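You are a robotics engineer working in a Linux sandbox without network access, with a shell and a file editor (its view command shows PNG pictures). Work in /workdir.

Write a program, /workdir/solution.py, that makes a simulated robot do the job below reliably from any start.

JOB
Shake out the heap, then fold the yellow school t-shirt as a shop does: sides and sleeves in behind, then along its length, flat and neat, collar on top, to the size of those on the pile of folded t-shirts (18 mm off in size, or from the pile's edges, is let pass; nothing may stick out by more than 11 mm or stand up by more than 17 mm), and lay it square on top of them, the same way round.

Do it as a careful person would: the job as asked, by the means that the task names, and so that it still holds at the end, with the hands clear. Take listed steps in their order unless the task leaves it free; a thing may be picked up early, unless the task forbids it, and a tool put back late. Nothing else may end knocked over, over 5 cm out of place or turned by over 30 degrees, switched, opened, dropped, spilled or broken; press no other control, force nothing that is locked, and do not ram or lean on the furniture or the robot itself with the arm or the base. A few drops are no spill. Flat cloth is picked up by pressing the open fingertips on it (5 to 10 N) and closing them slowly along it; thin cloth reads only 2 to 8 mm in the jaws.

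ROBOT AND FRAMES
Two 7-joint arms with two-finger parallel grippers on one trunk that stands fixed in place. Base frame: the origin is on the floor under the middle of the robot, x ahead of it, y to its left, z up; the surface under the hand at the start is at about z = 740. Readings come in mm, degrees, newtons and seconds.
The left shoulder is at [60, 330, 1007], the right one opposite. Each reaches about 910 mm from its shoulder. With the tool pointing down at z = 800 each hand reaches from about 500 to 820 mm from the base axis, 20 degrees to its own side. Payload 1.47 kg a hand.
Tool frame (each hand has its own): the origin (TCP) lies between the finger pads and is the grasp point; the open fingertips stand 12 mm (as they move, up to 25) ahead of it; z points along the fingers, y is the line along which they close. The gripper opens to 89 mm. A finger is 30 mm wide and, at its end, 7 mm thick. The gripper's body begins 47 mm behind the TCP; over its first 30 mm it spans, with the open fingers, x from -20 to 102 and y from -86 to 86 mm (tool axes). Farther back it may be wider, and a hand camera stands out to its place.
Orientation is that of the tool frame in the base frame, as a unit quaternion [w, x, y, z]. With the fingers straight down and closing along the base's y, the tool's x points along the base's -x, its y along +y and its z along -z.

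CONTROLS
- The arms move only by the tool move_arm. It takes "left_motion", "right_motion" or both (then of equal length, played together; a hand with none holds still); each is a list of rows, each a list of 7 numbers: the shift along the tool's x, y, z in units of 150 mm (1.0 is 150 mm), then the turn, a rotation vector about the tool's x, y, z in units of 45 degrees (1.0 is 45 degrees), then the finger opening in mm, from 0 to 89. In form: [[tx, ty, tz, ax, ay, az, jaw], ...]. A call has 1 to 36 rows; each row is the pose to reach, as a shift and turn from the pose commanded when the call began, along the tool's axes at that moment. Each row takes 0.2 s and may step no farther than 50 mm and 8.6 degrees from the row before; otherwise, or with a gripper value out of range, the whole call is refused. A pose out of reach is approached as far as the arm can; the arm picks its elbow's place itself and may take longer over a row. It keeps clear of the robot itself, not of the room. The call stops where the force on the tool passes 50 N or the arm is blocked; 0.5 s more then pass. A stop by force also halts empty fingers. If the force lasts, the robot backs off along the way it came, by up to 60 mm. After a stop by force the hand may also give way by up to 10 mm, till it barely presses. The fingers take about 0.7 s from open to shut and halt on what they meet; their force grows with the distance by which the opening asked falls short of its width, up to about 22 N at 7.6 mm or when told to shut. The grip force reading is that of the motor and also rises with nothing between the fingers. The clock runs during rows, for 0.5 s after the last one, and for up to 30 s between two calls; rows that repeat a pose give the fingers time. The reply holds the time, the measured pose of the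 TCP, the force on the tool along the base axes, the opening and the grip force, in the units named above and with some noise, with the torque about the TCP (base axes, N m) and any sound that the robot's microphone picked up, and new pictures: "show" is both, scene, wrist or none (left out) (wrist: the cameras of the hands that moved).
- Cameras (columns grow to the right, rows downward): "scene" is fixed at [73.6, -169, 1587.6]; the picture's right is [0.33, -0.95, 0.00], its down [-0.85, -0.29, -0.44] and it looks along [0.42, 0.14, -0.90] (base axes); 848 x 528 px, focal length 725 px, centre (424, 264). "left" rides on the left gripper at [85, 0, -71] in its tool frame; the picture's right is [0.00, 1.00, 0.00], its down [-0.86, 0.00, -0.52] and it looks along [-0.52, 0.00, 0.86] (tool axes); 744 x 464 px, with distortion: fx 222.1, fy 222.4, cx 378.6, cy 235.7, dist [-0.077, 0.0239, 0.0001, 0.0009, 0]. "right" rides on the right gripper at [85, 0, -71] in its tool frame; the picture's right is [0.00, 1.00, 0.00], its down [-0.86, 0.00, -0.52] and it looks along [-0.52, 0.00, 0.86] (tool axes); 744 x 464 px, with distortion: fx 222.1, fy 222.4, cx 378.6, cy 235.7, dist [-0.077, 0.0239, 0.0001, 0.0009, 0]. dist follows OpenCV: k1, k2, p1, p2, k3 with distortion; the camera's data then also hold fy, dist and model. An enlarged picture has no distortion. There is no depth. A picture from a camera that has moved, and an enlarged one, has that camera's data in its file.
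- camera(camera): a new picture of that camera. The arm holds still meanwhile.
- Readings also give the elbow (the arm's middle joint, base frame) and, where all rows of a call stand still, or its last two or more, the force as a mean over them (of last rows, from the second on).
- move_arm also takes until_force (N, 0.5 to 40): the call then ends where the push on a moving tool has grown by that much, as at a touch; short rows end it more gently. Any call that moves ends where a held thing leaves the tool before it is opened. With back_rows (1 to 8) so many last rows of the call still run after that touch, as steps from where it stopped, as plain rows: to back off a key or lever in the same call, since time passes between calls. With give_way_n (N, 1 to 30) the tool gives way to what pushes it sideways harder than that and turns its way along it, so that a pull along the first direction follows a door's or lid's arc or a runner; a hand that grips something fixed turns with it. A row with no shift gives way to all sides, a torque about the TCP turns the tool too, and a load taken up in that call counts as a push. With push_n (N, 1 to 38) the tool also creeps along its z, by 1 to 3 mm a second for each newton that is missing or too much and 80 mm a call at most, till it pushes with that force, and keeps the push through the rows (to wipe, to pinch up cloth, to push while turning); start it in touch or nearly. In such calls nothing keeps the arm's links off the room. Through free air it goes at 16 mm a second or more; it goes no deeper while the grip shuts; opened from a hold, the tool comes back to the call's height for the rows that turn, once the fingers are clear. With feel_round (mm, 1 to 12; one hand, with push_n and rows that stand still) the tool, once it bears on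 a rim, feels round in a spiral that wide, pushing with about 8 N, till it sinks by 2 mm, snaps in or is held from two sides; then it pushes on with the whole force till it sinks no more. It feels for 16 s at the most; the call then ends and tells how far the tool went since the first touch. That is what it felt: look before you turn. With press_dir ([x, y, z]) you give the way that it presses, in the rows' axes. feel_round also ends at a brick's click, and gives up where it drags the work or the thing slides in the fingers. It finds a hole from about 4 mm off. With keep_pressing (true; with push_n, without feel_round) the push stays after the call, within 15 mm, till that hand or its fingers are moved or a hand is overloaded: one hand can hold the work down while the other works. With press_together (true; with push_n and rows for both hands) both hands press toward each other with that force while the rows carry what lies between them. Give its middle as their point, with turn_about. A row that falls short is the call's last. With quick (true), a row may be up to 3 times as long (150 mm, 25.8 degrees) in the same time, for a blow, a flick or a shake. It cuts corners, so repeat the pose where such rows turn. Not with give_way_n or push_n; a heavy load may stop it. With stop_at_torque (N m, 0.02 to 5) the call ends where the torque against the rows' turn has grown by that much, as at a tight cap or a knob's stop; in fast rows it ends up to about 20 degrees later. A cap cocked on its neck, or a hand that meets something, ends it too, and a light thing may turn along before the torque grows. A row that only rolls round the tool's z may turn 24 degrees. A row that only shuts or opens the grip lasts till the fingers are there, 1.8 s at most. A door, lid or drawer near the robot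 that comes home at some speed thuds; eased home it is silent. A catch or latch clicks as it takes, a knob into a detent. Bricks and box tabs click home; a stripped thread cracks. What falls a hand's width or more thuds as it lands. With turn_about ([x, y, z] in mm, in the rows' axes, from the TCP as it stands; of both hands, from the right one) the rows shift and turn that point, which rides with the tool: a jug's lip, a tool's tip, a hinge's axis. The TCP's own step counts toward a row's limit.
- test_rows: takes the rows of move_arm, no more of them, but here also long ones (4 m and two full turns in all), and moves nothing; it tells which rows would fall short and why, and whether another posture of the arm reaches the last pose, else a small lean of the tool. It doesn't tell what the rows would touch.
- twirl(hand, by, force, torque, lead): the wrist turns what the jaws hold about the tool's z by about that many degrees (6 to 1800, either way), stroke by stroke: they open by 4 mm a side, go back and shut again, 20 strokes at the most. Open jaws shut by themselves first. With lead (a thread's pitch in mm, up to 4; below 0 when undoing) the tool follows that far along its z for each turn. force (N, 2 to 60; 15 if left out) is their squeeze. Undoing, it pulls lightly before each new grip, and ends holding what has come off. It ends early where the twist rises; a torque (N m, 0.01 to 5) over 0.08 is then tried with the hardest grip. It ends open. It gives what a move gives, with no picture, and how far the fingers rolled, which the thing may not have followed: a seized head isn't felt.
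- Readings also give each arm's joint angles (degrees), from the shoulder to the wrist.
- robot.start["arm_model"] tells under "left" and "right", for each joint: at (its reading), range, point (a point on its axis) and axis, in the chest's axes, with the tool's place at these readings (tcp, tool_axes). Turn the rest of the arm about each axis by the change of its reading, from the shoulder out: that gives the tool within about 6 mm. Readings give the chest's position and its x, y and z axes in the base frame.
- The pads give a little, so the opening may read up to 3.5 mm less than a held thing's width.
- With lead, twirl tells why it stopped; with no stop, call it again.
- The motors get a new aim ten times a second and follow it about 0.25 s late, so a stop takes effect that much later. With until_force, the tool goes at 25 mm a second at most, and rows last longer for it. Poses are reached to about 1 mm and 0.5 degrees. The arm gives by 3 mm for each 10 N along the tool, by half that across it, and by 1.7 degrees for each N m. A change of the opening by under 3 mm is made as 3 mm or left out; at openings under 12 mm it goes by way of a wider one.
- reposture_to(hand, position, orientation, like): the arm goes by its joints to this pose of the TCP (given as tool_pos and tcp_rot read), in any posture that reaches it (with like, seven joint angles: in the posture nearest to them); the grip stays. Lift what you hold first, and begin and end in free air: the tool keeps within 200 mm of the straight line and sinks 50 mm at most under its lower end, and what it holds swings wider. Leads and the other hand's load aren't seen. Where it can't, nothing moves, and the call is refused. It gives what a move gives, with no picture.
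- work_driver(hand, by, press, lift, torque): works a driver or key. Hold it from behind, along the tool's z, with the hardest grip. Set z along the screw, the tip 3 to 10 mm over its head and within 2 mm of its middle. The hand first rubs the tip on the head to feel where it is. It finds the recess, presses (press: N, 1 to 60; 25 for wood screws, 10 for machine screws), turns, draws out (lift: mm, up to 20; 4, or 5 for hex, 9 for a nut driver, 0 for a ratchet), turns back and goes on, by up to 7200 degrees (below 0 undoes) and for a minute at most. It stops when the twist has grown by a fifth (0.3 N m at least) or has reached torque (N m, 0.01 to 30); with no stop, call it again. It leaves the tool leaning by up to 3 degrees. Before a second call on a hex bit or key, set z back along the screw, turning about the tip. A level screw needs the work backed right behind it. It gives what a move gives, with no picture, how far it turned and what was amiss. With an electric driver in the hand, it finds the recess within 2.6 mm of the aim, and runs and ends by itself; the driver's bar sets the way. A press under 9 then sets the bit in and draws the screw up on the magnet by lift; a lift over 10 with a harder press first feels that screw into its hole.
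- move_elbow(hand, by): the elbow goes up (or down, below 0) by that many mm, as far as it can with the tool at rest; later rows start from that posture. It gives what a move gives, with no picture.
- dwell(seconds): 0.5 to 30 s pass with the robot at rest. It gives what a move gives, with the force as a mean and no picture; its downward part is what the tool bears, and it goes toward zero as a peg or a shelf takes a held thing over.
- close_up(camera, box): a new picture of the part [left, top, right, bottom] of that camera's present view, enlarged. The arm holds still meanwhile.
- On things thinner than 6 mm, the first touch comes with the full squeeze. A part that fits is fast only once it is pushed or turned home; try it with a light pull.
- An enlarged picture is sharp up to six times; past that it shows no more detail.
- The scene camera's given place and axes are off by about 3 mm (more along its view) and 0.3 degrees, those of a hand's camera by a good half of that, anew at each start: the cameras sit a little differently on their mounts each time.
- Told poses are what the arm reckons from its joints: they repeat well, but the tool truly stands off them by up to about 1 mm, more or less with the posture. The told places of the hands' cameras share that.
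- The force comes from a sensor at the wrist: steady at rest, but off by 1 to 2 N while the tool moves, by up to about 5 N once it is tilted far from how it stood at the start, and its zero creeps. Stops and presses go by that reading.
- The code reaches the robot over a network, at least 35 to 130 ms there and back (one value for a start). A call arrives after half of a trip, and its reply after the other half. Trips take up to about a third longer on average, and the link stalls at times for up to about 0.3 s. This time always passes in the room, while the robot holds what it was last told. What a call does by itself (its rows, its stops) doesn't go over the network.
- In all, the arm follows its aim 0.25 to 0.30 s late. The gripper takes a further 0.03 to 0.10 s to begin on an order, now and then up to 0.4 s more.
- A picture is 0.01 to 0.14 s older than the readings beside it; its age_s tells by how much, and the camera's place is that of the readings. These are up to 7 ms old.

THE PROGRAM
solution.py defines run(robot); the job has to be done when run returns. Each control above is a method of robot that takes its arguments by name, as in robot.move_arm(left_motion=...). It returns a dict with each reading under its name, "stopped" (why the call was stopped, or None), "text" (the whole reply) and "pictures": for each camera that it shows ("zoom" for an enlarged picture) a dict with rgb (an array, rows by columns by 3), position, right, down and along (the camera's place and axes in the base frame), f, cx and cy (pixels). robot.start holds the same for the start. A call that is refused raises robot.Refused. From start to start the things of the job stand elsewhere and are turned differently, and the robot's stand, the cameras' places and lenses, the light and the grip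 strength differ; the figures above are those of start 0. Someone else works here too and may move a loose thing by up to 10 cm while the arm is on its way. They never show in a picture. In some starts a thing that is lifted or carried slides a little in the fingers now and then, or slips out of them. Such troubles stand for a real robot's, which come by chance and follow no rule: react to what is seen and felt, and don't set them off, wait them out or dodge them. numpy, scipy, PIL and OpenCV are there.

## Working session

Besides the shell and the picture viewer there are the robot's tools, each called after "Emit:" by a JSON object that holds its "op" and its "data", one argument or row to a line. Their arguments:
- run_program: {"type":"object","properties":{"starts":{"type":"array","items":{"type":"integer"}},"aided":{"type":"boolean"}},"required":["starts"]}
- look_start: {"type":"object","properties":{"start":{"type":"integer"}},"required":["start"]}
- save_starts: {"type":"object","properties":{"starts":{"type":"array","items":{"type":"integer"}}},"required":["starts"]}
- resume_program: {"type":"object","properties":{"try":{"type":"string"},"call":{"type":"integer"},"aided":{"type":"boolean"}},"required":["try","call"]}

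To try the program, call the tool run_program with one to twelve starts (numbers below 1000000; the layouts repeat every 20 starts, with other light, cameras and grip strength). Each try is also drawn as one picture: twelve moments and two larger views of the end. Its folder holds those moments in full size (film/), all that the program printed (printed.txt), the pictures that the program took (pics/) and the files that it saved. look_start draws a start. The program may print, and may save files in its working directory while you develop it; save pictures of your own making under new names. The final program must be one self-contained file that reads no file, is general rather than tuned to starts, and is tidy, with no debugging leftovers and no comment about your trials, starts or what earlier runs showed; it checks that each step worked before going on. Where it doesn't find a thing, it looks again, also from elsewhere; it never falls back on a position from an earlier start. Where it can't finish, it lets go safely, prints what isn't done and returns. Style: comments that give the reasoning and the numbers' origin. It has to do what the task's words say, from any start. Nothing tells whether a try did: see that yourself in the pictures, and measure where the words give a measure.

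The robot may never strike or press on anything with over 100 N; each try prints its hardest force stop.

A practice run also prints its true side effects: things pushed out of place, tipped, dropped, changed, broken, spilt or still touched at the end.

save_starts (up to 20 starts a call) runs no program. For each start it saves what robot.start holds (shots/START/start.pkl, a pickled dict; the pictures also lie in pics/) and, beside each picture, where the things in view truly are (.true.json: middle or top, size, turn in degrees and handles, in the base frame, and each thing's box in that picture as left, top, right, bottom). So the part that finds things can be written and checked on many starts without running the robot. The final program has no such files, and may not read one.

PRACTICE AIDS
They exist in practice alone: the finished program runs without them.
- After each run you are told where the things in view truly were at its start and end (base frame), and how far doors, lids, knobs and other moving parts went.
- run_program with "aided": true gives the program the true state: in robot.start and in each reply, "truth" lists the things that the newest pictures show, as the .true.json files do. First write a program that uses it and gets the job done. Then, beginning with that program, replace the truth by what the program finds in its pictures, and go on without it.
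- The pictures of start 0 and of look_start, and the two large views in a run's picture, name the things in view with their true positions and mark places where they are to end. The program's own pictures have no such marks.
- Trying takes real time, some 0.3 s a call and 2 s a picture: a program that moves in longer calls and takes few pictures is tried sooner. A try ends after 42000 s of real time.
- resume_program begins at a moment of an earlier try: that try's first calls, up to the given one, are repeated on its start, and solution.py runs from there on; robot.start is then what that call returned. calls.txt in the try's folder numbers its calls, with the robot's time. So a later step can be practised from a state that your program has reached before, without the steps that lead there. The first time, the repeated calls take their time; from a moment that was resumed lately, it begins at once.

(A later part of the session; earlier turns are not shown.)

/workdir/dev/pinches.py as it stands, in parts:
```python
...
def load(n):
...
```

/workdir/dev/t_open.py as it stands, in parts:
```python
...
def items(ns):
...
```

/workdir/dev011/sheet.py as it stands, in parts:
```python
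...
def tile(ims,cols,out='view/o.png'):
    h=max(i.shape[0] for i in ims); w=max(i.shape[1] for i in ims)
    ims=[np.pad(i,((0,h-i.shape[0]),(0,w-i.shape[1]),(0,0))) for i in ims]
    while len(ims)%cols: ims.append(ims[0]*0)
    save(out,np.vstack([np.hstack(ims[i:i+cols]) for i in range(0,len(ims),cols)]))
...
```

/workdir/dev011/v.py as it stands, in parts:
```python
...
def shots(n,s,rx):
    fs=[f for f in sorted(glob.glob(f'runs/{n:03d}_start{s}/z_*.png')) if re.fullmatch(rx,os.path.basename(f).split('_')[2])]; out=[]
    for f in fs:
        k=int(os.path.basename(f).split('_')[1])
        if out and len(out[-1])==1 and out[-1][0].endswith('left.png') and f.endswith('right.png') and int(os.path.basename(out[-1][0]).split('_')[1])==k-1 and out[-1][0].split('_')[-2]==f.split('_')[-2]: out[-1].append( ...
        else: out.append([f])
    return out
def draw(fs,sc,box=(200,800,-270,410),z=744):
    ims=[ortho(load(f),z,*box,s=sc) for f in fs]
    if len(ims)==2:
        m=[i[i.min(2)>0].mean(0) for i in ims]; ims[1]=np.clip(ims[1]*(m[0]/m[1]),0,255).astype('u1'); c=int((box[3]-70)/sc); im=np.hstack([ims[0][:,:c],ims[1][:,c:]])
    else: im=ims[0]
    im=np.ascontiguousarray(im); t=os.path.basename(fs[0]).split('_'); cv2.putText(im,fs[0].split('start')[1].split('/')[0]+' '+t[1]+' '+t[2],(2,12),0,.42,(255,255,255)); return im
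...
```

```bash
cd /workdir; for s in 48 49 50 51 52 53 54 55 56 57 58 59; do echo $s $(head -1 runs/012_start$s/log.txt); done; sed -n 172,204p dev012/p3_moves.py; grep -n -A8 'def hem_grips' dev012/p3_moves.py;  grep -n 'hang_and_lay(arms, hem' dev012/p3_moves.py
```

```text
48 VAR {'bow': 0.48, 'sleeve': 155, 'hemdn': 400}
49 VAR {'bow': 0.72, 'sleeve': 155, 'hemdn': 400}
50 VAR {'bow': 0.48, 'sleeve': 185, 'hemdn': 400}
51 VAR {'bow': 0.72, 'sleeve': 185, 'hemdn': 400}
52 VAR {'bow': 0.48, 'sleeve': 155, 'hemdn': 425}
53 VAR {'bow': 0.72, 'sleeve': 155, 'hemdn': 425}
54 VAR {'bow': 0.48, 'sleeve': 185, 'hemdn': 425}
55 VAR {'bow': 0.72, 'sleeve': 185, 'hemdn': 425}
56 VAR {'bow': 0.48, 'sleeve': 155, 'hemdn': 375}
57 VAR {'bow': 0.72, 'sleeve': 155, 'hemdn': 375}
58 VAR {'bow': 0.48, 'sleeve': 185, 'hemdn': 375}
59 VAR {'bow': 0.72, 'sleeve': 185, 'hemdn': 375}

def hang_and_lay(arms, grips, length, away, stroke):
    """Lift the shirt by two places of one end, shake it and lay it out along x,
    its other end first. length is what hangs below the fingers."""
    half = norm(grips[0].spot - grips[1].spot) / 2 + 4
    middle = (grips[0].spot + grips[1].spot) / 2
    # The shirt is to lie from x = 275, which keeps the hands off the trunk, to 740.
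    begin, onward = (215, 1) if away else (800, -1)
    low, drop = TABLE + tip_length(0) + 7, length + 20

    def legs():
        # The pinches are turned so that the line between them lies along y.
        turn = wrap(90 - heading(grips[0].spot - grips[1].spot))
        yaws = {grip.hand: grip.yaw + turn for grip in grips}

        def at(x, z):
            return abreast(arms, x, z, half, yaws)

        hanging = at(470, TABLE + length + 70)
        lifted = {g.hand: pose(g.hand, g.spot + .3 * ([470, WORK_Y] - middle), 930, g.yaw, 0)
                  for g in grips}
        # The hands come down in a slight bow. Straight down the slope would crumple
        # the tail; a fuller bow would make it slide on and leave a pleat.
        down = [leg(at(begin + onward * (length + 30) * (done + VAR['bow'] * done * (1 - done)),
                       low + drop * (1 - done)), QUICK) for done in np.linspace(.1, 1, 10)]
        return [leg(lifted, 80), leg(hanging, 100), *shake(hanging, 2), leg(at(begin, low + drop), 90),
                leg(), *down, leg(at(begin + onward * (length + 60), low), 15)]  # 30 mm pull it taut

    pinch(arms, grips, then=legs)
    arms.go(*legs())
    arms.check_hold(HANDS)
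    return release_legs(arms, {hand: np.array([onward, 0.]) for hand in HANDS}, 7, stroke)

222:def hem_grips(shirt, hem):
223-    """Near the side seams, where a pinch takes front and back alike."""
224-    spots = [shirt.rim_near(hem.place((0, k * (hem.width / 2 - 23))), hem.axis) - 38 * hem.axis
225-             for k in (1, -1)]
226-    return [Grip(hand, spot, -hem.axis, 34) for hand, spot in left_first(spots)]
227-
228-
229-def outward_of(fit, hand):
230-    """The direction from the shirt's middle line to that hand's side."""
276:                legs = hang_and_lay(arms, hem_grips(shirt, hem), LENGTH - 37,
```

```bash
cd /workdir; python - <<'E'
import sys; sys.path.insert(0,'/workdir/dev')
from v import *
ims=[]
for n,s,k in ((14,65,26),(14,67,26),(14,69,26),(14,71,26),(14,71,38),(14,68,47),(12,51,28),(12,59,23)):
    S=shots(n,s,'look'); f=min(S,key=lambda f:abs(int(os.path.basename(f[0]).split('_')[1])-k)); ims.append(draw(f,1.6,(210,780,-250,350)))
tile(ims,4)
E
```

```text
(no output)
```

View /workdir/view/o.png

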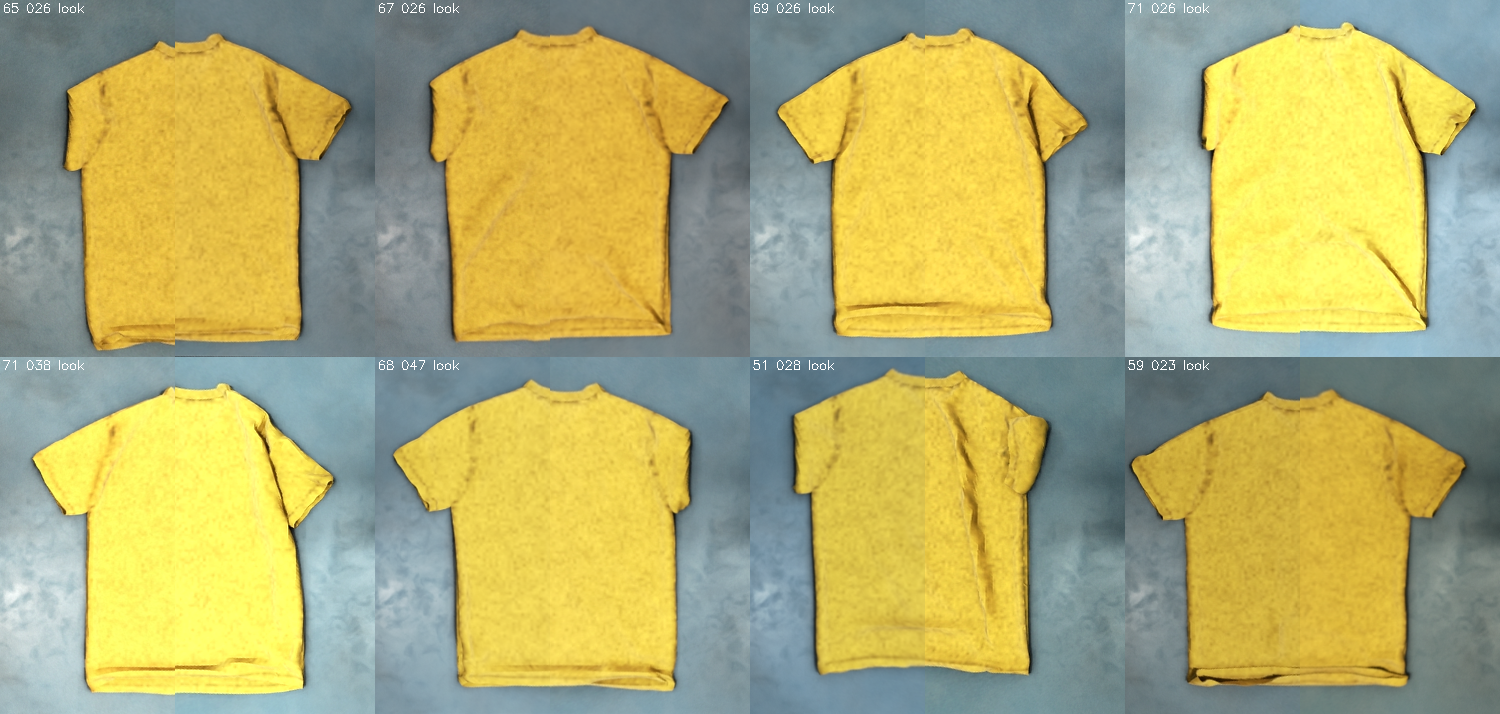

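```bash
cd /workdir; cat dev/stereo.py; ls runs/016_start62/*.png | tail -4; python - <<'E'
import json,glob
print([ (k,v) for k,v in json.load(open('shots/2/pics/000_scene.true.json'))['things'][0].items()])
E
```

```text
import sys; sys.path.insert(0,'/workdir/dev')
from sheet import *
def height_map(pics,box,zs,s=1.5,win=9):
    """plane sweep; returns height, score, mask"""
    C=[];M=[]
    for z in zs:
        ims=[ortho(p,z,*box,s=s).astype('f4') for p in pics]
        yel=[((np.minimum(i[...,0],i[...,1])-i[...,2])/(np.maximum(i[...,0],i[...,1])+12)>.3) for i in ims]
        g=[np.log(i[...,:2].mean(2)+10) for i in ims]
        g=[cv2.GaussianBlur(x,(0,0),1.2)-cv2.GaussianBlur(x,(0,0),5) for x in g]
        B=lambda x:cv2.GaussianBlur(x,(0,0),win/s)
        c=0;n=0
        for i in range(len(g)):
            for j in range(i):
                a=g[i]/np.sqrt(cv2.GaussianBlur(g[i]**2,(0,0),4)+1e-5); b=g[j]/np.sqrt(cv2.GaussianBlur(g[j]**2,(0,0),4)+1e-5)
                c=c+B(a*b)/np.sqrt(B(a*a)*B(b*b)+1e-9); n+=1
        C.append(c/n); M.append(np.all(yel,0))
    C=cv2.GaussianBlur(np.array(C).reshape(len(zs),-1),(1,5),1).reshape(len(zs),*C[0].shape); k=C.argmax(0)
    return np.array(zs)[k],C.max(0),np.take_along_axis(np.array(M),k[None],0)[0]
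def show(H,S,M,lo,hi,thr=.3):
    im=cv2.applyColorMap(np.clip((H-lo)/(hi-lo)*255,0,255).astype('u1'),cv2.COLORMAP_JET)[...,::-1].copy(); im[(S<thr)]//=4
    for r in range(20,H.shape[0],28):
        for c in range(10,H.shape[1],28):
            if S[r,c]>thr and M[r,c]: cv2.putText(im,'%d'%(H[r,c]-lo),(c-8,r+4),0,.35,(0,0,0))
    return im
runs/016_start62/z_038_pile_right.png
runs/016_start62/z_043_arrived_right.png
runs/016_start62/z_045_placed_right.png
runs/016_start62/z_047_stereo_right.png
[('name', 'yellow school t-shirt'), ('centre', [400.0, -58.0, 777.0]), ('corners', [[380.0, 41.0, 754.0], [303.0, -59.0, 806.0], [421.0, -182.0, 750.0], [507.0, -56.0, 743.0]]), ('top_z', 859.0), ('own_corners', [[388.0, 10.0, 742.0], [418.0, -35.0, 742.0], [410.0, -168.0, 741.0], [337.0, -44.0, 745.0]]), ('lies_open', 0.16), ('neck', [393.0, -92.0, 798.0]), ('box', [261, 319, 439, 483])]
```

```bash
cd /workdir; ls; ls dev; wc -l dev/p*.py; cat dev/p1_arms.py
```

```text
dev
dev011
dev012
pics
runs
shots
solution.py
start0
view
base.py
build.py
core.py
e1.py
e12.py
e13.py
e14.py
e2.py
e3.py
e4.py
e5.py
e6.py
e7.py
looks.py
mg.py
mock.py
mock2.py
mock3.py
moves.py
old
p1_arms.py
p2_sight.py
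p3_moves.py
p4_job.py
pinches.py
r.py
shape.py
sheet.py
stereo.py
t_cls.py
t_face.py
t_fit.py
t_fit2.py
t_fit3.py
t_geo.py
t_hem.py
t_open.py
t_pile.py
tags.py
v.py
vis.py
  325 dev/p1_arms.py
  329 dev/p2_sight.py
  525 dev/p3_moves.py
   69 dev/p4_job.py
   19 dev/pinches.py
 1267 total
"""Shake out a heaped t-shirt, fold it as a shop does and lay it on the pile.

1. Open it: hang it from a corner, take the opposite corner too and lay it
   down; then take it by the shoulders, and last by the hem, till it lies flat
   on its face.
2. Fold the sides and sleeves onto its back, then the collar end over the hem.
3. Tow the bundle onto the pile by a corner. Hung from one hand it would
   pleat, and only the right arm reaches the pile.

Every step is checked in the hand cameras and done again if it went wrong.
Lengths are in mm, angles in degrees and places in the base frame.
"""
import itertools

import cv2
import numpy as np
from scipy.spatial import cKDTree
from scipy.spatial.transform import Rotation
#D<
import json, os, time, traceback
_log = open('log.txt', 'a') if os.path.exists('printed.txt') else None
START = int(os.getcwd().split('start')[-1].split('_')[0]) if 'start' in os.getcwd() else int(os.environ.get('ST', 0))
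def log(*a):
    s = ' '.join(str(np.round(x, 1).tolist()) if isinstance(x, (np.ndarray, float, np.floating)) else str(x) for x in a)
    if _log: _log.write(s + '\n'); _log.flush()
    else: print(s)
TAG = ['']
def tag(t): TAG[0] = t
def keep(arms, hand, reply):
    p = reply['pictures']['zoom']; name = f'z_{arms.n:03d}_{TAG[0]}_{hand}'
    if _log:
        cv2.imwrite(name + '.png', p['rgb'][..., ::-1]); json.dump({k: np.asarray(x).tolist() for k, x in p.items() if k != 'rgb'}, open(name + '.json', 'w'))
    for t in reply.get('truth') or []:
        if 'yellow' in t['name'] and arms.noted != arms.clock:
            log('SNAP', TAG[0], 'n', arms.n, 'own', t['own_corners'], 'neck', t['neck'], 'open', t['lies_open'], 'top', t['top_z'], 'mid', t['centre']); arms.noted = arms.clock
        if 'blue' in t['name'] and (t['centre'], t['yaw']) != arms.blue:
            arms.blue = t['centre'], t['yaw']; log('BLUE', t['centre'], t['yaw'] + 90)
def peek(arms, hand, t, box=(250, 130, 510, 330)):
    tag(t); arms.zoom(hand, box)
#D>

HANDS = ("left", "right")
SIDE = {"left": 1, "right": -1}
SHOULDER = {hand: np.array([60., 330. * SIDE[hand], 1007.]) for hand in HANDS}
TABLE = 740.
TABLE_LOW, TABLE_HIGH = np.array([200., -780.]), np.array([900., 420.])
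# The shirt is worked on along this line: within reach of both hands, and with
# its 540 mm span clear of the pile and of the table's left edge.
WORK_Y = 40.
# With these yaws the hand cameras stand outward, so that they cannot meet.
OUTWARD = {hand: 270. * SIDE[hand] for hand in HANDS}
FINGERS_DOWN = np.diag([-1., 1., -1.])
QUICK = 140.  # mm a row; quick rows may be 150 long, plain ones 50


class Setback(Exception):
    """A step did not work out."""


# ------------------------------------------------------------------ geometry

def norm(v):
    return np.linalg.norm(v, axis=-1)


def unit(v):
    return np.asarray(v, float) / max(norm(v), 1e-9)


def heading(v):
    return float(np.degrees(np.arctan2(v[1], v[0])))


def way(angle):
    return np.array([np.cos(np.radians(angle)), np.sin(np.radians(angle))])


def left_of(v):
    return np.array([-v[1], v[0]])


def wrap(angle):
    return (angle + 180) % 360 - 180


class Frame:
    """A place and a heading on the table."""

    def __init__(self, origin, angle):
        self.origin, self.angle = np.array(origin, float), float(angle)

    @property
    def axis(self):
        return way(self.angle)

    def turned(self, v):
        return np.asarray(v, float) @ np.array([self.axis, left_of(self.axis)])

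    def place(self, p):
        return self.turned(p) + self.origin

    def local(self, p):
        return (p - self.origin) @ np.array([self.axis, left_of(self.axis)]).T


# ------------------------------------------------------------------ the arms
# A pose is [x, y, z, yaw, lean toward x, lean toward y, jaw opening]. The yaw
# is not wrapped, so it also tells how far the wrist is wound up.

def orientation(yaw, lean):
    tilt = Rotation.from_rotvec([lean[1], -lean[0], 0], degrees=True)
    turn = Rotation.from_euler("z", yaw, degrees=True)
    return (tilt * turn).as_matrix() @ FINGERS_DOWN


def tip_length(jaw):
    """How far the fingertips stand ahead of the TCP: they swing on 55 mm
    links, from 12 mm wide open to 25 mm nearly shut."""
    return np.sqrt(55. ** 2 - (jaw / 2 - 8.9) ** 2) - 29.7


def wrist_from_shoulder(hand, tcp, tool_z):
    """By the arm model the wrist is 247 mm behind the TCP and 76 mm aside."""
    v = tcp - 247 * tool_z - SHOULDER[hand]
    return v - 76 * unit(v - (v @ tool_z) * tool_z)


def lean_to_reach(hand, tcp, lean=(0, 0), limit=628):
    """Add the least outward lean that brings the wrist into reach (649 at most)."""
    out = unit((tcp - SHOULDER[hand])[:2])
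    for extra in range(91):
        total = np.add(lean, extra * out)
        if norm(wrist_from_shoulder(hand, tcp, orientation(0, total)[:, 2])) <= limit:
            break
    return total


def pose(hand, xy, z, yaw, jaw, lean=(0, 0)):
    tcp = np.array([*xy, z], float)
    return np.array([*tcp, yaw, *lean_to_reach(hand, tcp, lean), jaw])


def tips_at(hand, xy, height, yaw, jaw, lean=(0, 0)):
    """The pose that has the fingertips' middle at xy, so high over the table."""
    tips, total = np.array([*xy, TABLE + height]), lean
    for _ in range(3):
        tcp = tips - orientation(yaw, total)[:, 2] * tip_length(jaw)
        total = lean_to_reach(hand, tcp, lean, limit=640)
    # A leaning finger, 30 mm wide, touches down with a corner first.
    tcp[2] += 15 * np.sin(np.radians(abs(total @ way(yaw))))
    return np.array([*tcp, yaw, *total, jaw])


def view_pose(hand, x=480., y=None):
    """From here the hand's camera sees the work area, and the hand is aside."""
    y = WORK_Y + 270 * SIDE[hand] if y is None else y
    return pose(hand, (x, y), 1120, OUTWARD[hand], 89, (0, -12 * SIDE[hand]))


def winding(hand, xy, yaw):
    """The last joint's angle, near enough; its range is 175 to either side."""
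    return SIDE[hand] * (yaw - heading(xy - SHOULDER[hand][:2])) - 180


def hull(hand, q):
    """Balls (centres, radii) that cover fingers, gripper, camera and arm."""
    turn, jaw = orientation(q[3], q[4:6]), q[6] / 2
    tool = np.array([[0, jaw, -3, 22], [0, -jaw, -3, 22], [0, jaw + 18, -60, 30],
                     [0, -jaw - 18, -60, 30], [0, 0, -100, 55], [0, 0, -160, 48],
                     [0, 0, -230, 55], [88, 0, -75, 30], [55, 0, -115, 24]], float)
    wrist = wrist_from_shoulder(hand, q[:3], turn[:, 2])
    span, along = np.clip(norm(wrist), 100, 648), unit(wrist)
    # Upper arm 298, forearm 351, elbow up.
    foot = (298 ** 2 - 351 ** 2 + span ** 2) / (2 * span)
    up = unit(np.array([0, 0, 1.]) - along[2] * along)
    elbow = foot * along + np.sqrt(max(298 ** 2 - foot ** 2, 0)) * up
    arm = SHOULDER[hand] + np.vstack([np.linspace(wrist, elbow, 6),
                                      np.linspace(elbow, [0, 0, 0], 5)[1:],
                                      [[0, 0, -90], [0, 0, -180]]])
    return (np.vstack([q[:3] + tool[:, :3] @ turn.T, arm]),
            np.r_[tool[:, 3], np.full(len(arm), 66.)])


def clearance(left, right):
    (a, a_radii), (b, b_radii) = hull("left", left), hull("right", right)
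    return (norm(a[:, None] - b) - a_radii[:, None] - b_radii).min()


def leg(poses=None, step=48., rows=1):
    """A straight move of the given hands, at so many mm a row at most."""
    return poses or {}, step, rows


class Arms:
    """Turns legs between absolute poses into the robot's relative rows."""

    def __init__(self, robot):
        self.robot, self.reply = robot, robot.start
        self.aim = {hand: view_pose(hand) for hand in HANDS}
        self.exact = False  # whether self.aim is just what the robot aims at
        self.n = 0; self.noted = self.blue = None  #D

    @property
    def clock(self):
        return self.reply["clock"]

    def position(self, hand):
        return np.array(self.reply[hand + "_tool_pos"], float)

    def rotation(self, hand):
        w, x, y, z = self.reply[hand + "_tcp_rot"]
        return Rotation.from_quat([x, y, z, w]).as_matrix()

    def holds(self, hand):
        """Shut jaws read 2 mm or more on cloth, and about 0 on nothing."""
        return self.aim[hand][6] < 1 and self.reply[hand + "_opening"] > 1.2

    def check_hold(self, hands):
        if not all(self.holds(hand) for hand in hands):
            raise Setback("the cloth is not in the fingers")

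    def at(self, hand, xy=None, z=None, yaw=None, jaw=None):
        """The hand's present pose, but for what is given."""
        q = self.aim[hand]
        return pose(hand, q[:2] if xy is None else xy, q[2] if z is None else z,
                    q[3] if yaw is None else yaw, q[6] if jaw is None else jaw)

    def reposture(self, hands=HANDS):
        """Go to the aims by the joints, elbows up. That keeps the shoulders off
        their limits and makes the aims exact again after a stopped call."""
        for hand in hands:
            q = self.aim[hand]
            x, y, z, w = Rotation.from_matrix(orientation(q[3], q[4:6])).as_quat()
            swing = -SIDE[hand] * heading(q[:2] - SHOULDER[hand][:2])
            try:
                self.reply = self.robot.reposture_to(
                    hand=hand, position=q[:3].tolist(), orientation=np.r_[w, x, y, z].tolist(),
                    like=[swing, 10, 0, 90, 0, 80, float(winding(hand, q[:2], q[3]))])
            except self.robot.Refused as refusal:
                log('REFUSED', refusal)  #D
                self.aim_at_readings(hand)
                raise Setback(f"a move was refused: {refusal}") from refusal
            self.n += 1; log(f'  #{self.n} reposture t', self.clock)  #D
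        self.exact = True

    def aim_at_readings(self, hand):
        turn, q = self.rotation(hand), self.aim[hand]
        lean = unit(turn[:2, 2]) * np.degrees(np.arccos(np.clip(-turn[2, 2], -1, 1)))
        yaw = heading((FINGERS_DOWN @ orientation(0, lean).T @ turn @ FINGERS_DOWN)[:, 0])
        # The last joint's reading tells which of the equal yaws it is.
        near = (SIDE[hand] * (180 + self.reply[hand + "_joint angles"][6])
                + heading(self.position(hand) - SHOULDER[hand]))
        self.aim[hand] = np.array([*self.position(hand), near + wrap(yaw - near), *lean, q[6]])
        self.exact = False

    def rows(self, legs):
        """The poses of both hands, row by row."""
        rows = [np.array([self.aim[hand] for hand in HANDS])]
        for poses, step, least in legs:
            begin = rows[-1]
            end = np.array([poses.get(hand, q) for hand, q in zip(HANDS, begin)])
            turn = 8. if step < 50 else 22.  # of the 8.6 or 25.8 allowed
            count = max(least, norm((end - begin)[:, :3]).max() / step,
                        norm((end - begin)[:, 3:6]).max() / turn)
            rows += list(np.linspace(begin, end, int(np.ceil(count - 1e-6)) + 1)[1:])
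        return np.array(rows[1:])

    def gap(self, legs):
        return min(clearance(*row) for row in self.rows(legs))

    def go(self, *legs, until_force=None):
        gap = self.gap(legs)
        if gap < min(5, clearance(*self.aim.values()) - 1):
            raise Setback("the arms would meet")
        rows = self.rows(legs)
        hands = [hand for hand in HANDS if any(hand in poses for poses, _, _ in legs)]
        for first in range(0, len(rows), 36):
            paths = {hand: rows[first:first + 36, HANDS.index(hand)] for hand in hands}
            t0, c0 = time.time(), self.clock  #D
            self.play(paths, until_force)
            self.n += 1; log(f"  #{self.n} rows {len(rows)} t {self.clock} dt {self.clock - c0:.1f} real {time.time() - t0:.0f} gap {gap:.0f}", self.reply['stopped'] or '', *[l for l in self.reply['text'].split('\n') if any(w in l for w in ('reach', 'sound', 'slip', 'short', 'left the'))])  #D
            for h in hands: log('     ', h, self.aim[h], 'off', self.position(h) - self.aim[h][:3], 'open', self.reply[h + '_opening'], 'F', np.array(self.reply[h + '_contact_force']))  #D
            # The arm gives by 3 mm for 10 N, so 12 mm off is no ordinary press.
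            astray = any(norm(self.position(h) - self.aim[h][:3]) > 12 for h in hands)
            if astray or self.reply["stopped"] or "out of reach" in self.reply["text"]:
                for hand in hands:
                    self.aim_at_readings(hand)
                if not until_force and (astray or self.reply["stopped"]):
                    raise Setback("a move was cut short")
                if self.reply["stopped"]:
                    return

    def play(self, paths, until_force):
        call = {"until_force": until_force} if until_force else {}
        for hand, path in paths.items():
            path = np.vstack([self.aim[hand], path])
            turns = np.array([orientation(q[3], q[4:6]) for q in path])
            shift = (path[:, :3] - path[0, :3]) @ turns[0]
            turn = Rotation.from_matrix(turns[0].T @ turns)
            if (norm(np.diff(shift, axis=0)).max() > 49.5
                    or np.degrees((turn[:-1].inv() * turn[1:]).magnitude()).max() > 8.5):
                call["quick"] = True
            call[hand + "_motion"] = np.c_[shift / 150, turn.as_rotvec(degrees=True) / 45,
                                           path[:, 6].clip(0, 89)][1:].tolist()
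        try:
            self.reply = self.robot.move_arm(**call)
        except self.robot.Refused as refusal:
            raise Setback(f"a move was refused: {refusal}") from refusal
        self.aim.update({hand: path[-1].copy() for hand, path in paths.items()})

    def zoom(self, hand, box):
        reply = self.robot.close_up(camera=hand, box=[int(edge) for edge in box])
        self.n += 1; keep(self, hand, reply)  #D
        return reply["pictures"]["zoom"]

    def zoom_on(self, hand, xy, z, radius):
        """A picture of a disc; the camera's nominal data do for framing it."""
        turn = self.rotation(hand)
        camera = dict(position=self.position(hand) + turn @ [85, 0, -71], right=turn[:, 1],
                      down=turn @ [-.856, 0, -.517], along=turn @ [-.517, 0, .856],
                      f=222., cx=378., cy=236.)
        u, v = project(camera, [[*(xy + radius * way(a)), z] for a in range(0, 360, 30)])
        # Below row 268 the fingers come into view.
        return self.zoom(hand, [u.min().clip(0, 680), v.min().clip(0, 200),
                                u.max().clip(60, 744), v.max().clip(60, 268)])
```

```bash
cd /workdir; cat dev/p2_sight.py
```

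```text
# -------------------------------------------------------------------- seeing
# Pictures are laid onto a level map of the table with cells of 2 mm.

CELL = 2.
MAP_CORNER = np.array([960., 520.])
MAP = MAP_CORNER - CELL * np.moveaxis(np.indices((430, 660)), 0, -1)
ON_TABLE = np.all((MAP > TABLE_LOW - 20) & (MAP < TABLE_HIGH + 20), axis=-1)


def project(picture, points):
    """Pixels of points in an enlarged picture, which has no distortion."""
    rays = np.asarray(points, float) - picture["position"]
    depth = np.maximum(rays @ picture["along"], 1e-3)
    return (picture["cx"] + picture["f"] * (rays @ picture["right"]) / depth,
            picture["cy"] + picture["f"] * (rays @ picture["down"]) / depth)


def sample(picture, image, z, places=MAP):
    """The image's values at places on the level z; 0 where they are not seen."""
    u, v = project(picture, np.dstack([places, np.full(places.shape[:2], z)]))
    return cv2.remap(image.astype("f4"), u.clip(-9, 9999).astype("f4"),
                     v.clip(-9, 9999).astype("f4"), cv2.INTER_LINEAR)


def seen(picture, z, places=MAP):
    return sample(picture, np.ones(picture["rgb"].shape[:2]), z, places) > .99


def yellowness(picture, z):
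    """Over 0.3 on the shirt, in light or shade; under 0 on its blue badge."""
    r, g, b = np.moveaxis(picture["rgb"].astype("f4"), -1, 0)
    return sample(picture, (np.minimum(r, g) - b) / (np.maximum(r, g) + 12), z)


def tint(picture, z):
    """Colour without brightness. A colour cast only adds a constant to it."""
    logs = np.log(cv2.GaussianBlur(picture["rgb"].astype("f4"), (0, 0), .8) + 8)
    return sample(picture, logs[..., [2, 0]] - logs[..., [1]], z)


def opened(mask, size):
    return cv2.morphologyEx(mask.astype("u1"), cv2.MORPH_OPEN, np.ones((size, size))) > 0


def area(mask):
    return mask.sum() * CELL ** 2


def filled(polygon):
    cells = np.round((MAP_CORNER - polygon)[:, ::-1] / CELL * 16).astype("i4")
    return cv2.fillPoly(np.zeros(MAP.shape[:2], "u1"), [cells], 1, shift=4) > 0


def resample(polygon, step):
    loop = np.vstack([polygon, polygon[:1]])
    run = np.r_[0, np.cumsum(norm(np.diff(loop, axis=0)))]
    return np.stack([np.interp(np.arange(0, run[-1], step), run, c) for c in loop.T], 1)


def normals(loop, reach):
    """Outward normals of a closed line."""
    chord = np.roll(loop, -reach, 0) - np.roll(loop, reach, 0)
    out = chord[:, ::-1] * [1, -1] / (norm(chord)[:, None] + 1e-9)
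    return out * np.sign(np.sum(out * (loop - loop.mean(0))))


class Blob:
    """The biggest patch of a mask: its cells, its rim and the rim's normals."""

    def __init__(self, mask):
        if area(opened(mask, 5)) < 5000:  # a fifth of what a heap covers
            raise Setback("nothing of that colour is in sight")
        loops, _ = cv2.findContours(mask.astype("u1"), cv2.RETR_EXTERNAL, cv2.CHAIN_APPROX_NONE)
        rim = resample(MAP_CORNER - CELL * max(loops, key=cv2.contourArea)[:, 0, ::-1], 3.)
        self.normals = normals(rim, 3)
        self.rim = rim + self.normals * CELL / 2
        self.mask = filled(self.rim)
        self.cells = MAP[self.mask]
        self.centre = self.cells.mean(0)
        # Rim points match by place and direction: a right angle counts as 35 mm.
        self.tree = cKDTree(np.hstack([self.rim, 25 * self.normals]))

    def match(self, points, directions):
        return self.tree.query(np.hstack([points, 25 * directions]))

    def rim_near(self, point, direction):
        return self.rim[self.match(point, direction)[1]]

    def tip(self, scores):
        """The cell with the best score, and the way from it into the cloth."""
        tip = self.cells[np.argmax(scores)]
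        return tip, unit(self.cells[norm(self.cells - tip) < 45].mean(0) - tip)


class Shirt(Blob):
    """The yellow cloth. Raised parts are smeared away from each camera, so only
    that counts on which all cameras that see the place agree."""

    def __init__(self, pictures, z=TABLE + 3):
        self.pictures = pictures
        views = [(yellowness(p, z), seen(p, z)) for p in pictures]
        self.colour = np.min([np.where(known, y, 9) for y, known in views], axis=0)
        super().__init__((self.colour > .3) & (self.colour < 9) & ON_TABLE)

    def face_up(self, fit):
        """The front shows a badge 165 mm below the collar, and a deep neckline."""
        badge = self.mask & (self.colour < 0) & (norm(fit.local(MAP) - [165, 0]) < 55)
        neck = max(neckline(p, fit, TABLE + 5) for p in self.pictures)
        log('FACE badge', area(badge), 'neck', round(neck, 3))  #D
        return area(badge) > 400 or neck > .02


def neckline(picture, collar, z):
    """Contrast of the front neckband's seam, a dark arc 54 to 86 mm below the
    collar's tips: about 0.03 to 0.045 where it shows and 0.01 on plain cloth."""
    places = collar.place(np.moveaxis(np.indices((90, 151)), 0, -1) + [20, -75])
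    if not seen(picture, z, places).all():
        return 0.
    logs = np.log(sample(picture, picture["rgb"].sum(2), z, places) + 20)
    dark = (cv2.GaussianBlur(logs, (0, 0), 5) - cv2.GaussianBlur(logs, (0, 0), 1.5)).clip(-.05, .05)
    across, best = np.arange(-44, 45), 0.
    for depth, sag, aside in itertools.product(range(54, 88, 2), (22, 28, 34), range(-14, 15, 2)):
        down = np.round(depth - 20 - sag * (across / 44) ** 2).astype(int)
        arc = dark[down, across + aside + 75]
        best = max(best, min(arc[:45].mean(), arc[44:].mean()))
    return float(best)


# Half the outline of the flat shirt, as measured in the hand cameras:
# (down from the collar's tips, out from the middle line).
HALF = np.array([(12, 0), (9, 35), (0, 59), (11, 70), (43, 150), (76, 215), (113, 267),
                 (203, 216), (200, 178), (487, 177), (488, 0)], float)
LENGTH = 488.
OUTLINE = np.vstack([HALF, HALF[-2:0:-1] * [1, -1]])
EDGE = resample(OUTLINE, 6.)
EDGE_NORMALS = normals(EDGE, 1)
DOWN = EDGE[:, 0]
PARTS = {"top": DOWN < 75, "body": (DOWN < 36) | ((DOWN > 240) & (DOWN < 450))}


class Fit(Frame):
    """One part of the outline drawn onto the cloth's rim, by least squares from
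    a first guess. The origin is at the collar, the axis points to the hem."""

    def __init__(self, shirt, guess, part):
        super().__init__(guess.origin, guess.angle)
        own = PARTS[part]
        for reach in (36, 31, 24, 18, 15, 13, 13):
            points = self.place(EDGE[own])
            miss, index = shirt.match(points, self.turned(EDGE_NORMALS[own]))
            points, index = points[miss < reach], index[miss < reach]
            if len(points) < 10:
                break
            pivot, out = points.mean(0), shirt.normals[index]
            lever = np.sum((points - pivot) * out[:, ::-1] * [1, -1], axis=1)
            terms = np.c_[out, lever / 150]
            gaps = np.sum((shirt.rim[index] - points) * out, axis=1)
            x, y, turn = np.linalg.solve(terms.T @ terms + .5 * np.eye(3), terms.T @ gaps)
            step = Frame(pivot + [x, y], np.degrees(turn / 150))
            self.origin, self.angle = step.place(self.origin - pivot), self.angle + step.angle
        miss = shirt.match(self.place(EDGE), self.turned(EDGE_NORMALS))[0]
        close = np.exp(-(miss / 13) ** 2)
        self.outside = area(shirt.mask & ~filled(self.place(OUTLINE)))
        # The part counts most; the rest of the rim and stray cloth break ties.
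        self.score = 1000 * close[own].mean() + 1.8 * close.sum() - self.outside / 50
        # The share of the part that is in sight, on the worse of its two sides.
        self.shown = min(np.mean(miss[own & (k * EDGE[:, 1] >= 0)] < 14) for k in (1, -1))


def guesses(shirt, own, count):
    """Pairs of outline and rim points that face the same way vote for a place."""
    rim, out, found = shirt.rim[::3], shirt.normals[::3], []
    for angle in range(0, 360, 4):
        frame = Frame((0, 0), angle)
        i, j = np.nonzero(frame.turned(EDGE_NORMALS[own][::2]) @ out.T > .97)
        bins = (rim[j] - frame.turned(EDGE[own][::2])[i] + 1200) // 8
        votes = np.zeros((350, 350), "f4")
        np.add.at(votes, tuple(bins.astype(int).clip(0, 349).T), 1)
        votes = cv2.GaussianBlur(votes, (5, 5), .9)
        for _ in range(3):
            peak = np.unravel_index(np.argmax(votes), votes.shape)
            found.append((votes[peak], Frame(np.array(peak) * 8 - 1196, angle)))
            cv2.circle(votes, (int(peak[1]), int(peak[0])), 3, 0, -1)
    return [frame for _, frame in sorted(found, key=lambda f: -f[0])[:count]]


def fit_parts(shirt):
    whole = guesses(shirt, DOWN >= 0, 20)
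    return {part: max((Fit(shirt, guess, part) for guess in whole + guesses(shirt, own, 20)),
                      key=lambda fit: fit.score)
            for part, own in PARTS.items()}


class Edge(Frame):
    """A stretch of the cloth's rim, about its middle. The axis points outward."""

    def __init__(self, shirt, first, last):
        index = np.arange(first - 20, last + 21) % len(shirt.rim)
        self.line = shirt.rim[index[20:-20]]
        out = left_of(self.line[-1] - self.line[0])
        out *= np.sign(out @ shirt.normals[index[20:-20]].mean(0))
        super().__init__((self.line[0] + self.line[-1]) / 2, heading(out))
        self.width = norm(out)
        self.bow = abs(self.local(self.line)[:, 0]).max()
        # At a corner the rim turns inward: by how much, 60 mm beyond the ends?
        self.cornered = -self.local(shirt.rim[index[[0, -1]]])[:, 0].max()

    def stitching(self, picture):
        """Contrast of a dark line along the edge, 9 to 28 mm inside it: 0.04 to
        0.14 at the hem, and mostly under 0.02 at a seam or a fold."""
        places = self.line[8:-8, None] - np.arange(4, 34)[:, None] * self.axis
        if not seen(picture, TABLE + 4, places).all():
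            return 0.
        logs = np.log(sample(picture, picture["rgb"].sum(2), TABLE + 4, places) + 20)
        cuts = np.array([np.median(part, axis=0) for part in np.array_split(logs, 4)])
        return np.median((np.minimum(cuts[:, :-10], cuts[:, 10:]) - cuts[:, 5:-5]).max(1))


def find_hem(shirt):
    """A straight, stitched edge between two corners, or None. The hem is 350 mm
    wide, but less of it shows where a side lies folded in."""
    bends = cv2.approxPolyDP(shirt.rim.astype("f4"), 6, True)[:, 0]
    found = []
    for first, last in itertools.permutations({np.argmin(norm(shirt.rim - p)) for p in bends}, 2):
        steps = (last - first) % len(shirt.rim)
        if not 78 < steps < 150:  # of 3 mm
            continue
        edge = Edge(shirt, first, first + steps)
        if 235 < edge.width < 385 and edge.bow < 20 and edge.cornered > 22:
            stitching = max(edge.stitching(picture) for picture in shirt.pictures)
            # The shorter an edge is, the likelier it is to pass by chance.
            if stitching > np.interp(edge.width, [260, 320], [.065, .03]):
                found.append((stitching + edge.width / 1500 - edge.bow / 500, edge))
    return max(found, key=lambda f: f[0])[1] if found else None


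class Box(Frame):
    """The rectangle of a blob's main edges, about its middle and turned nearly
    as guessed. bulge is how far the rim stands out beyond them at most."""

    def __init__(self, blob, guess):
        def spread(angle):
            cells = Frame((0, 0), angle).local(blob.cells[::3])
            return np.prod(np.ptp(np.percentile(cells, [1.5, 98.5], axis=0), axis=0))

        super().__init__(blob.centre, min(guess + np.arange(-24, 25), key=spread))
        for _ in range(4):
            rim, out = self.local(blob.rim), self.local(blob.normals + self.origin)
            edges = [[rim[sign * out[:, k] > .8] for k in (0, 1)] for sign in (-1, 1)]
            if min(len(edge) for pair in edges for edge in pair) < 8:
                raise Setback("the cloth is no rectangle")
            low, high = (np.array([np.median(pair[k][:, k]) for k in (0, 1)]) for pair in edges)
            # The two sides are the straightest edges, so they give the angle.
            sides = [pair[1][abs(pair[1][:, 1] - at[1]) < 14] for pair, at in zip(edges, (low, high))]
            along, across = np.vstack([side - side.mean(0) for side in sides if len(side)]).T
            self.origin = self.place((low + high) / 2)
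            self.angle += np.degrees(along @ across / max(along @ along, 1))
        self.size = high - low
        self.bulge = max((low - rim.min(0)).max(), (rim.max(0) - high).max())
        log('BOX', self.origin, wrap(self.angle), 'size', self.size, 'out lo', low - rim.min(0), 'out hi', rim.max(0) - high)  #D

    def corner(self, signs):
        return self.place(self.size / 2 * signs)


class Pile(Box):
    """The folded shirts: what on the table is neither of its colour nor yellow.
    The axis points to the collar."""

    HEIGHT = 41.  # two shirts of 21 mm
    LEVEL = TABLE + 32  # the top shirt's rounded edge shows at half its height

    def __init__(self, picture):
        zone, tints = self.free_table(picture)
        odd = Blob(opened(zone & (norm(tints) > .25), 9))
        self.colour = np.median(tints[odd.mask], axis=0)
        blob = Blob(self.showing(picture))
        self.whole = seen(picture, self.LEVEL, (blob.rim + 10 * blob.normals)[None]).all()
        box = Box(blob, cv2.minAreaRect(blob.cells.astype("f4"))[2])
        if not 170 < box.size.min() <= box.size.max() < 290:
            raise Setback("that is not the pile")
        angle = box.angle + 90 * (box.size[1] > box.size[0])
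        # The collar's tips stand 5 mm beyond the main edge of their end.
        ends = [Frame(box.origin + (box.size.max() / 2 + 5) * way(a), a + 180)
                for a in (angle, angle + 180)]
        collar = max(ends, key=lambda end: neckline(picture, end, self.LEVEL + 7))
        log('PILE neck', [round(neckline(picture, end, self.LEVEL + 7), 3) for end in ends])  #D
        super().__init__(blob, wrap(collar.angle + 180))

    def free_table(self, picture):
        """Where the table's right part is seen and not the shirt, and the tints
        there less the table's own."""
        zone = seen(picture, self.LEVEL) & (MAP[..., 1] < WORK_Y - 200)
        zone &= np.all((MAP > TABLE_LOW + 30) & (MAP < TABLE_HIGH - 40), axis=-1)
        yellow = opened(yellowness(picture, self.LEVEL) > .3, 3)
        if area(opened(yellow, 5)) >= 5000:
            zone &= ~Blob(yellow).mask
        if not zone.any():
            raise Setback("the table is not in sight")
        tints = tint(picture, self.LEVEL)
        return zone, tints - np.median(tints[zone], axis=0)

    def showing(self, picture):
        zone, tints = self.free_table(picture)
        return opened(zone & (tints @ self.colour > .5 * self.colour @ self.colour), 2)

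    def covers(self, xy, margin=0.):
        return np.all(abs(self.local(xy)) < self.size / 2 + margin, axis=-1)

    def follow(self, picture):
        """The pile may be shifted at any time. Move its rectangle as little as
        will cover what still shows of it beside the shirt."""
        grid = CELL * (np.moveaxis(np.indices((241, 241)), 0, -1) - 120)
        showing, best = self.showing(picture).astype("f4"), None
        for turn in range(-24, 25):
            frame = Frame(self.origin, self.angle + turn)
            row, column = np.moveaxis((MAP_CORNER - frame.place(grid)) / CELL, -1, 0).astype("f4")
            covered = cv2.boxFilter(cv2.remap(showing, column, row, cv2.INTER_LINEAR), -1,
                                    tuple(int(s / CELL) // 2 * 2 + 3 for s in self.size[::-1]),
                                    normalize=False, borderType=cv2.BORDER_CONSTANT)
            # A move has to cover a new strip 60 mm long to be believed.
            gain = covered * CELL ** 2 - 60 * (norm(grid) + 2 * abs(turn))
            peak = np.unravel_index(np.argmax(gain), gain.shape)
            if best is None or gain[peak] > best[0]:
                best = gain[peak], frame.place(grid[peak]), frame.angle
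        log('FOLLOW', self.local(best[1]), best[2] - self.angle, 'showing', area(showing))  #D
        self.origin, self.angle = best[1:]
```

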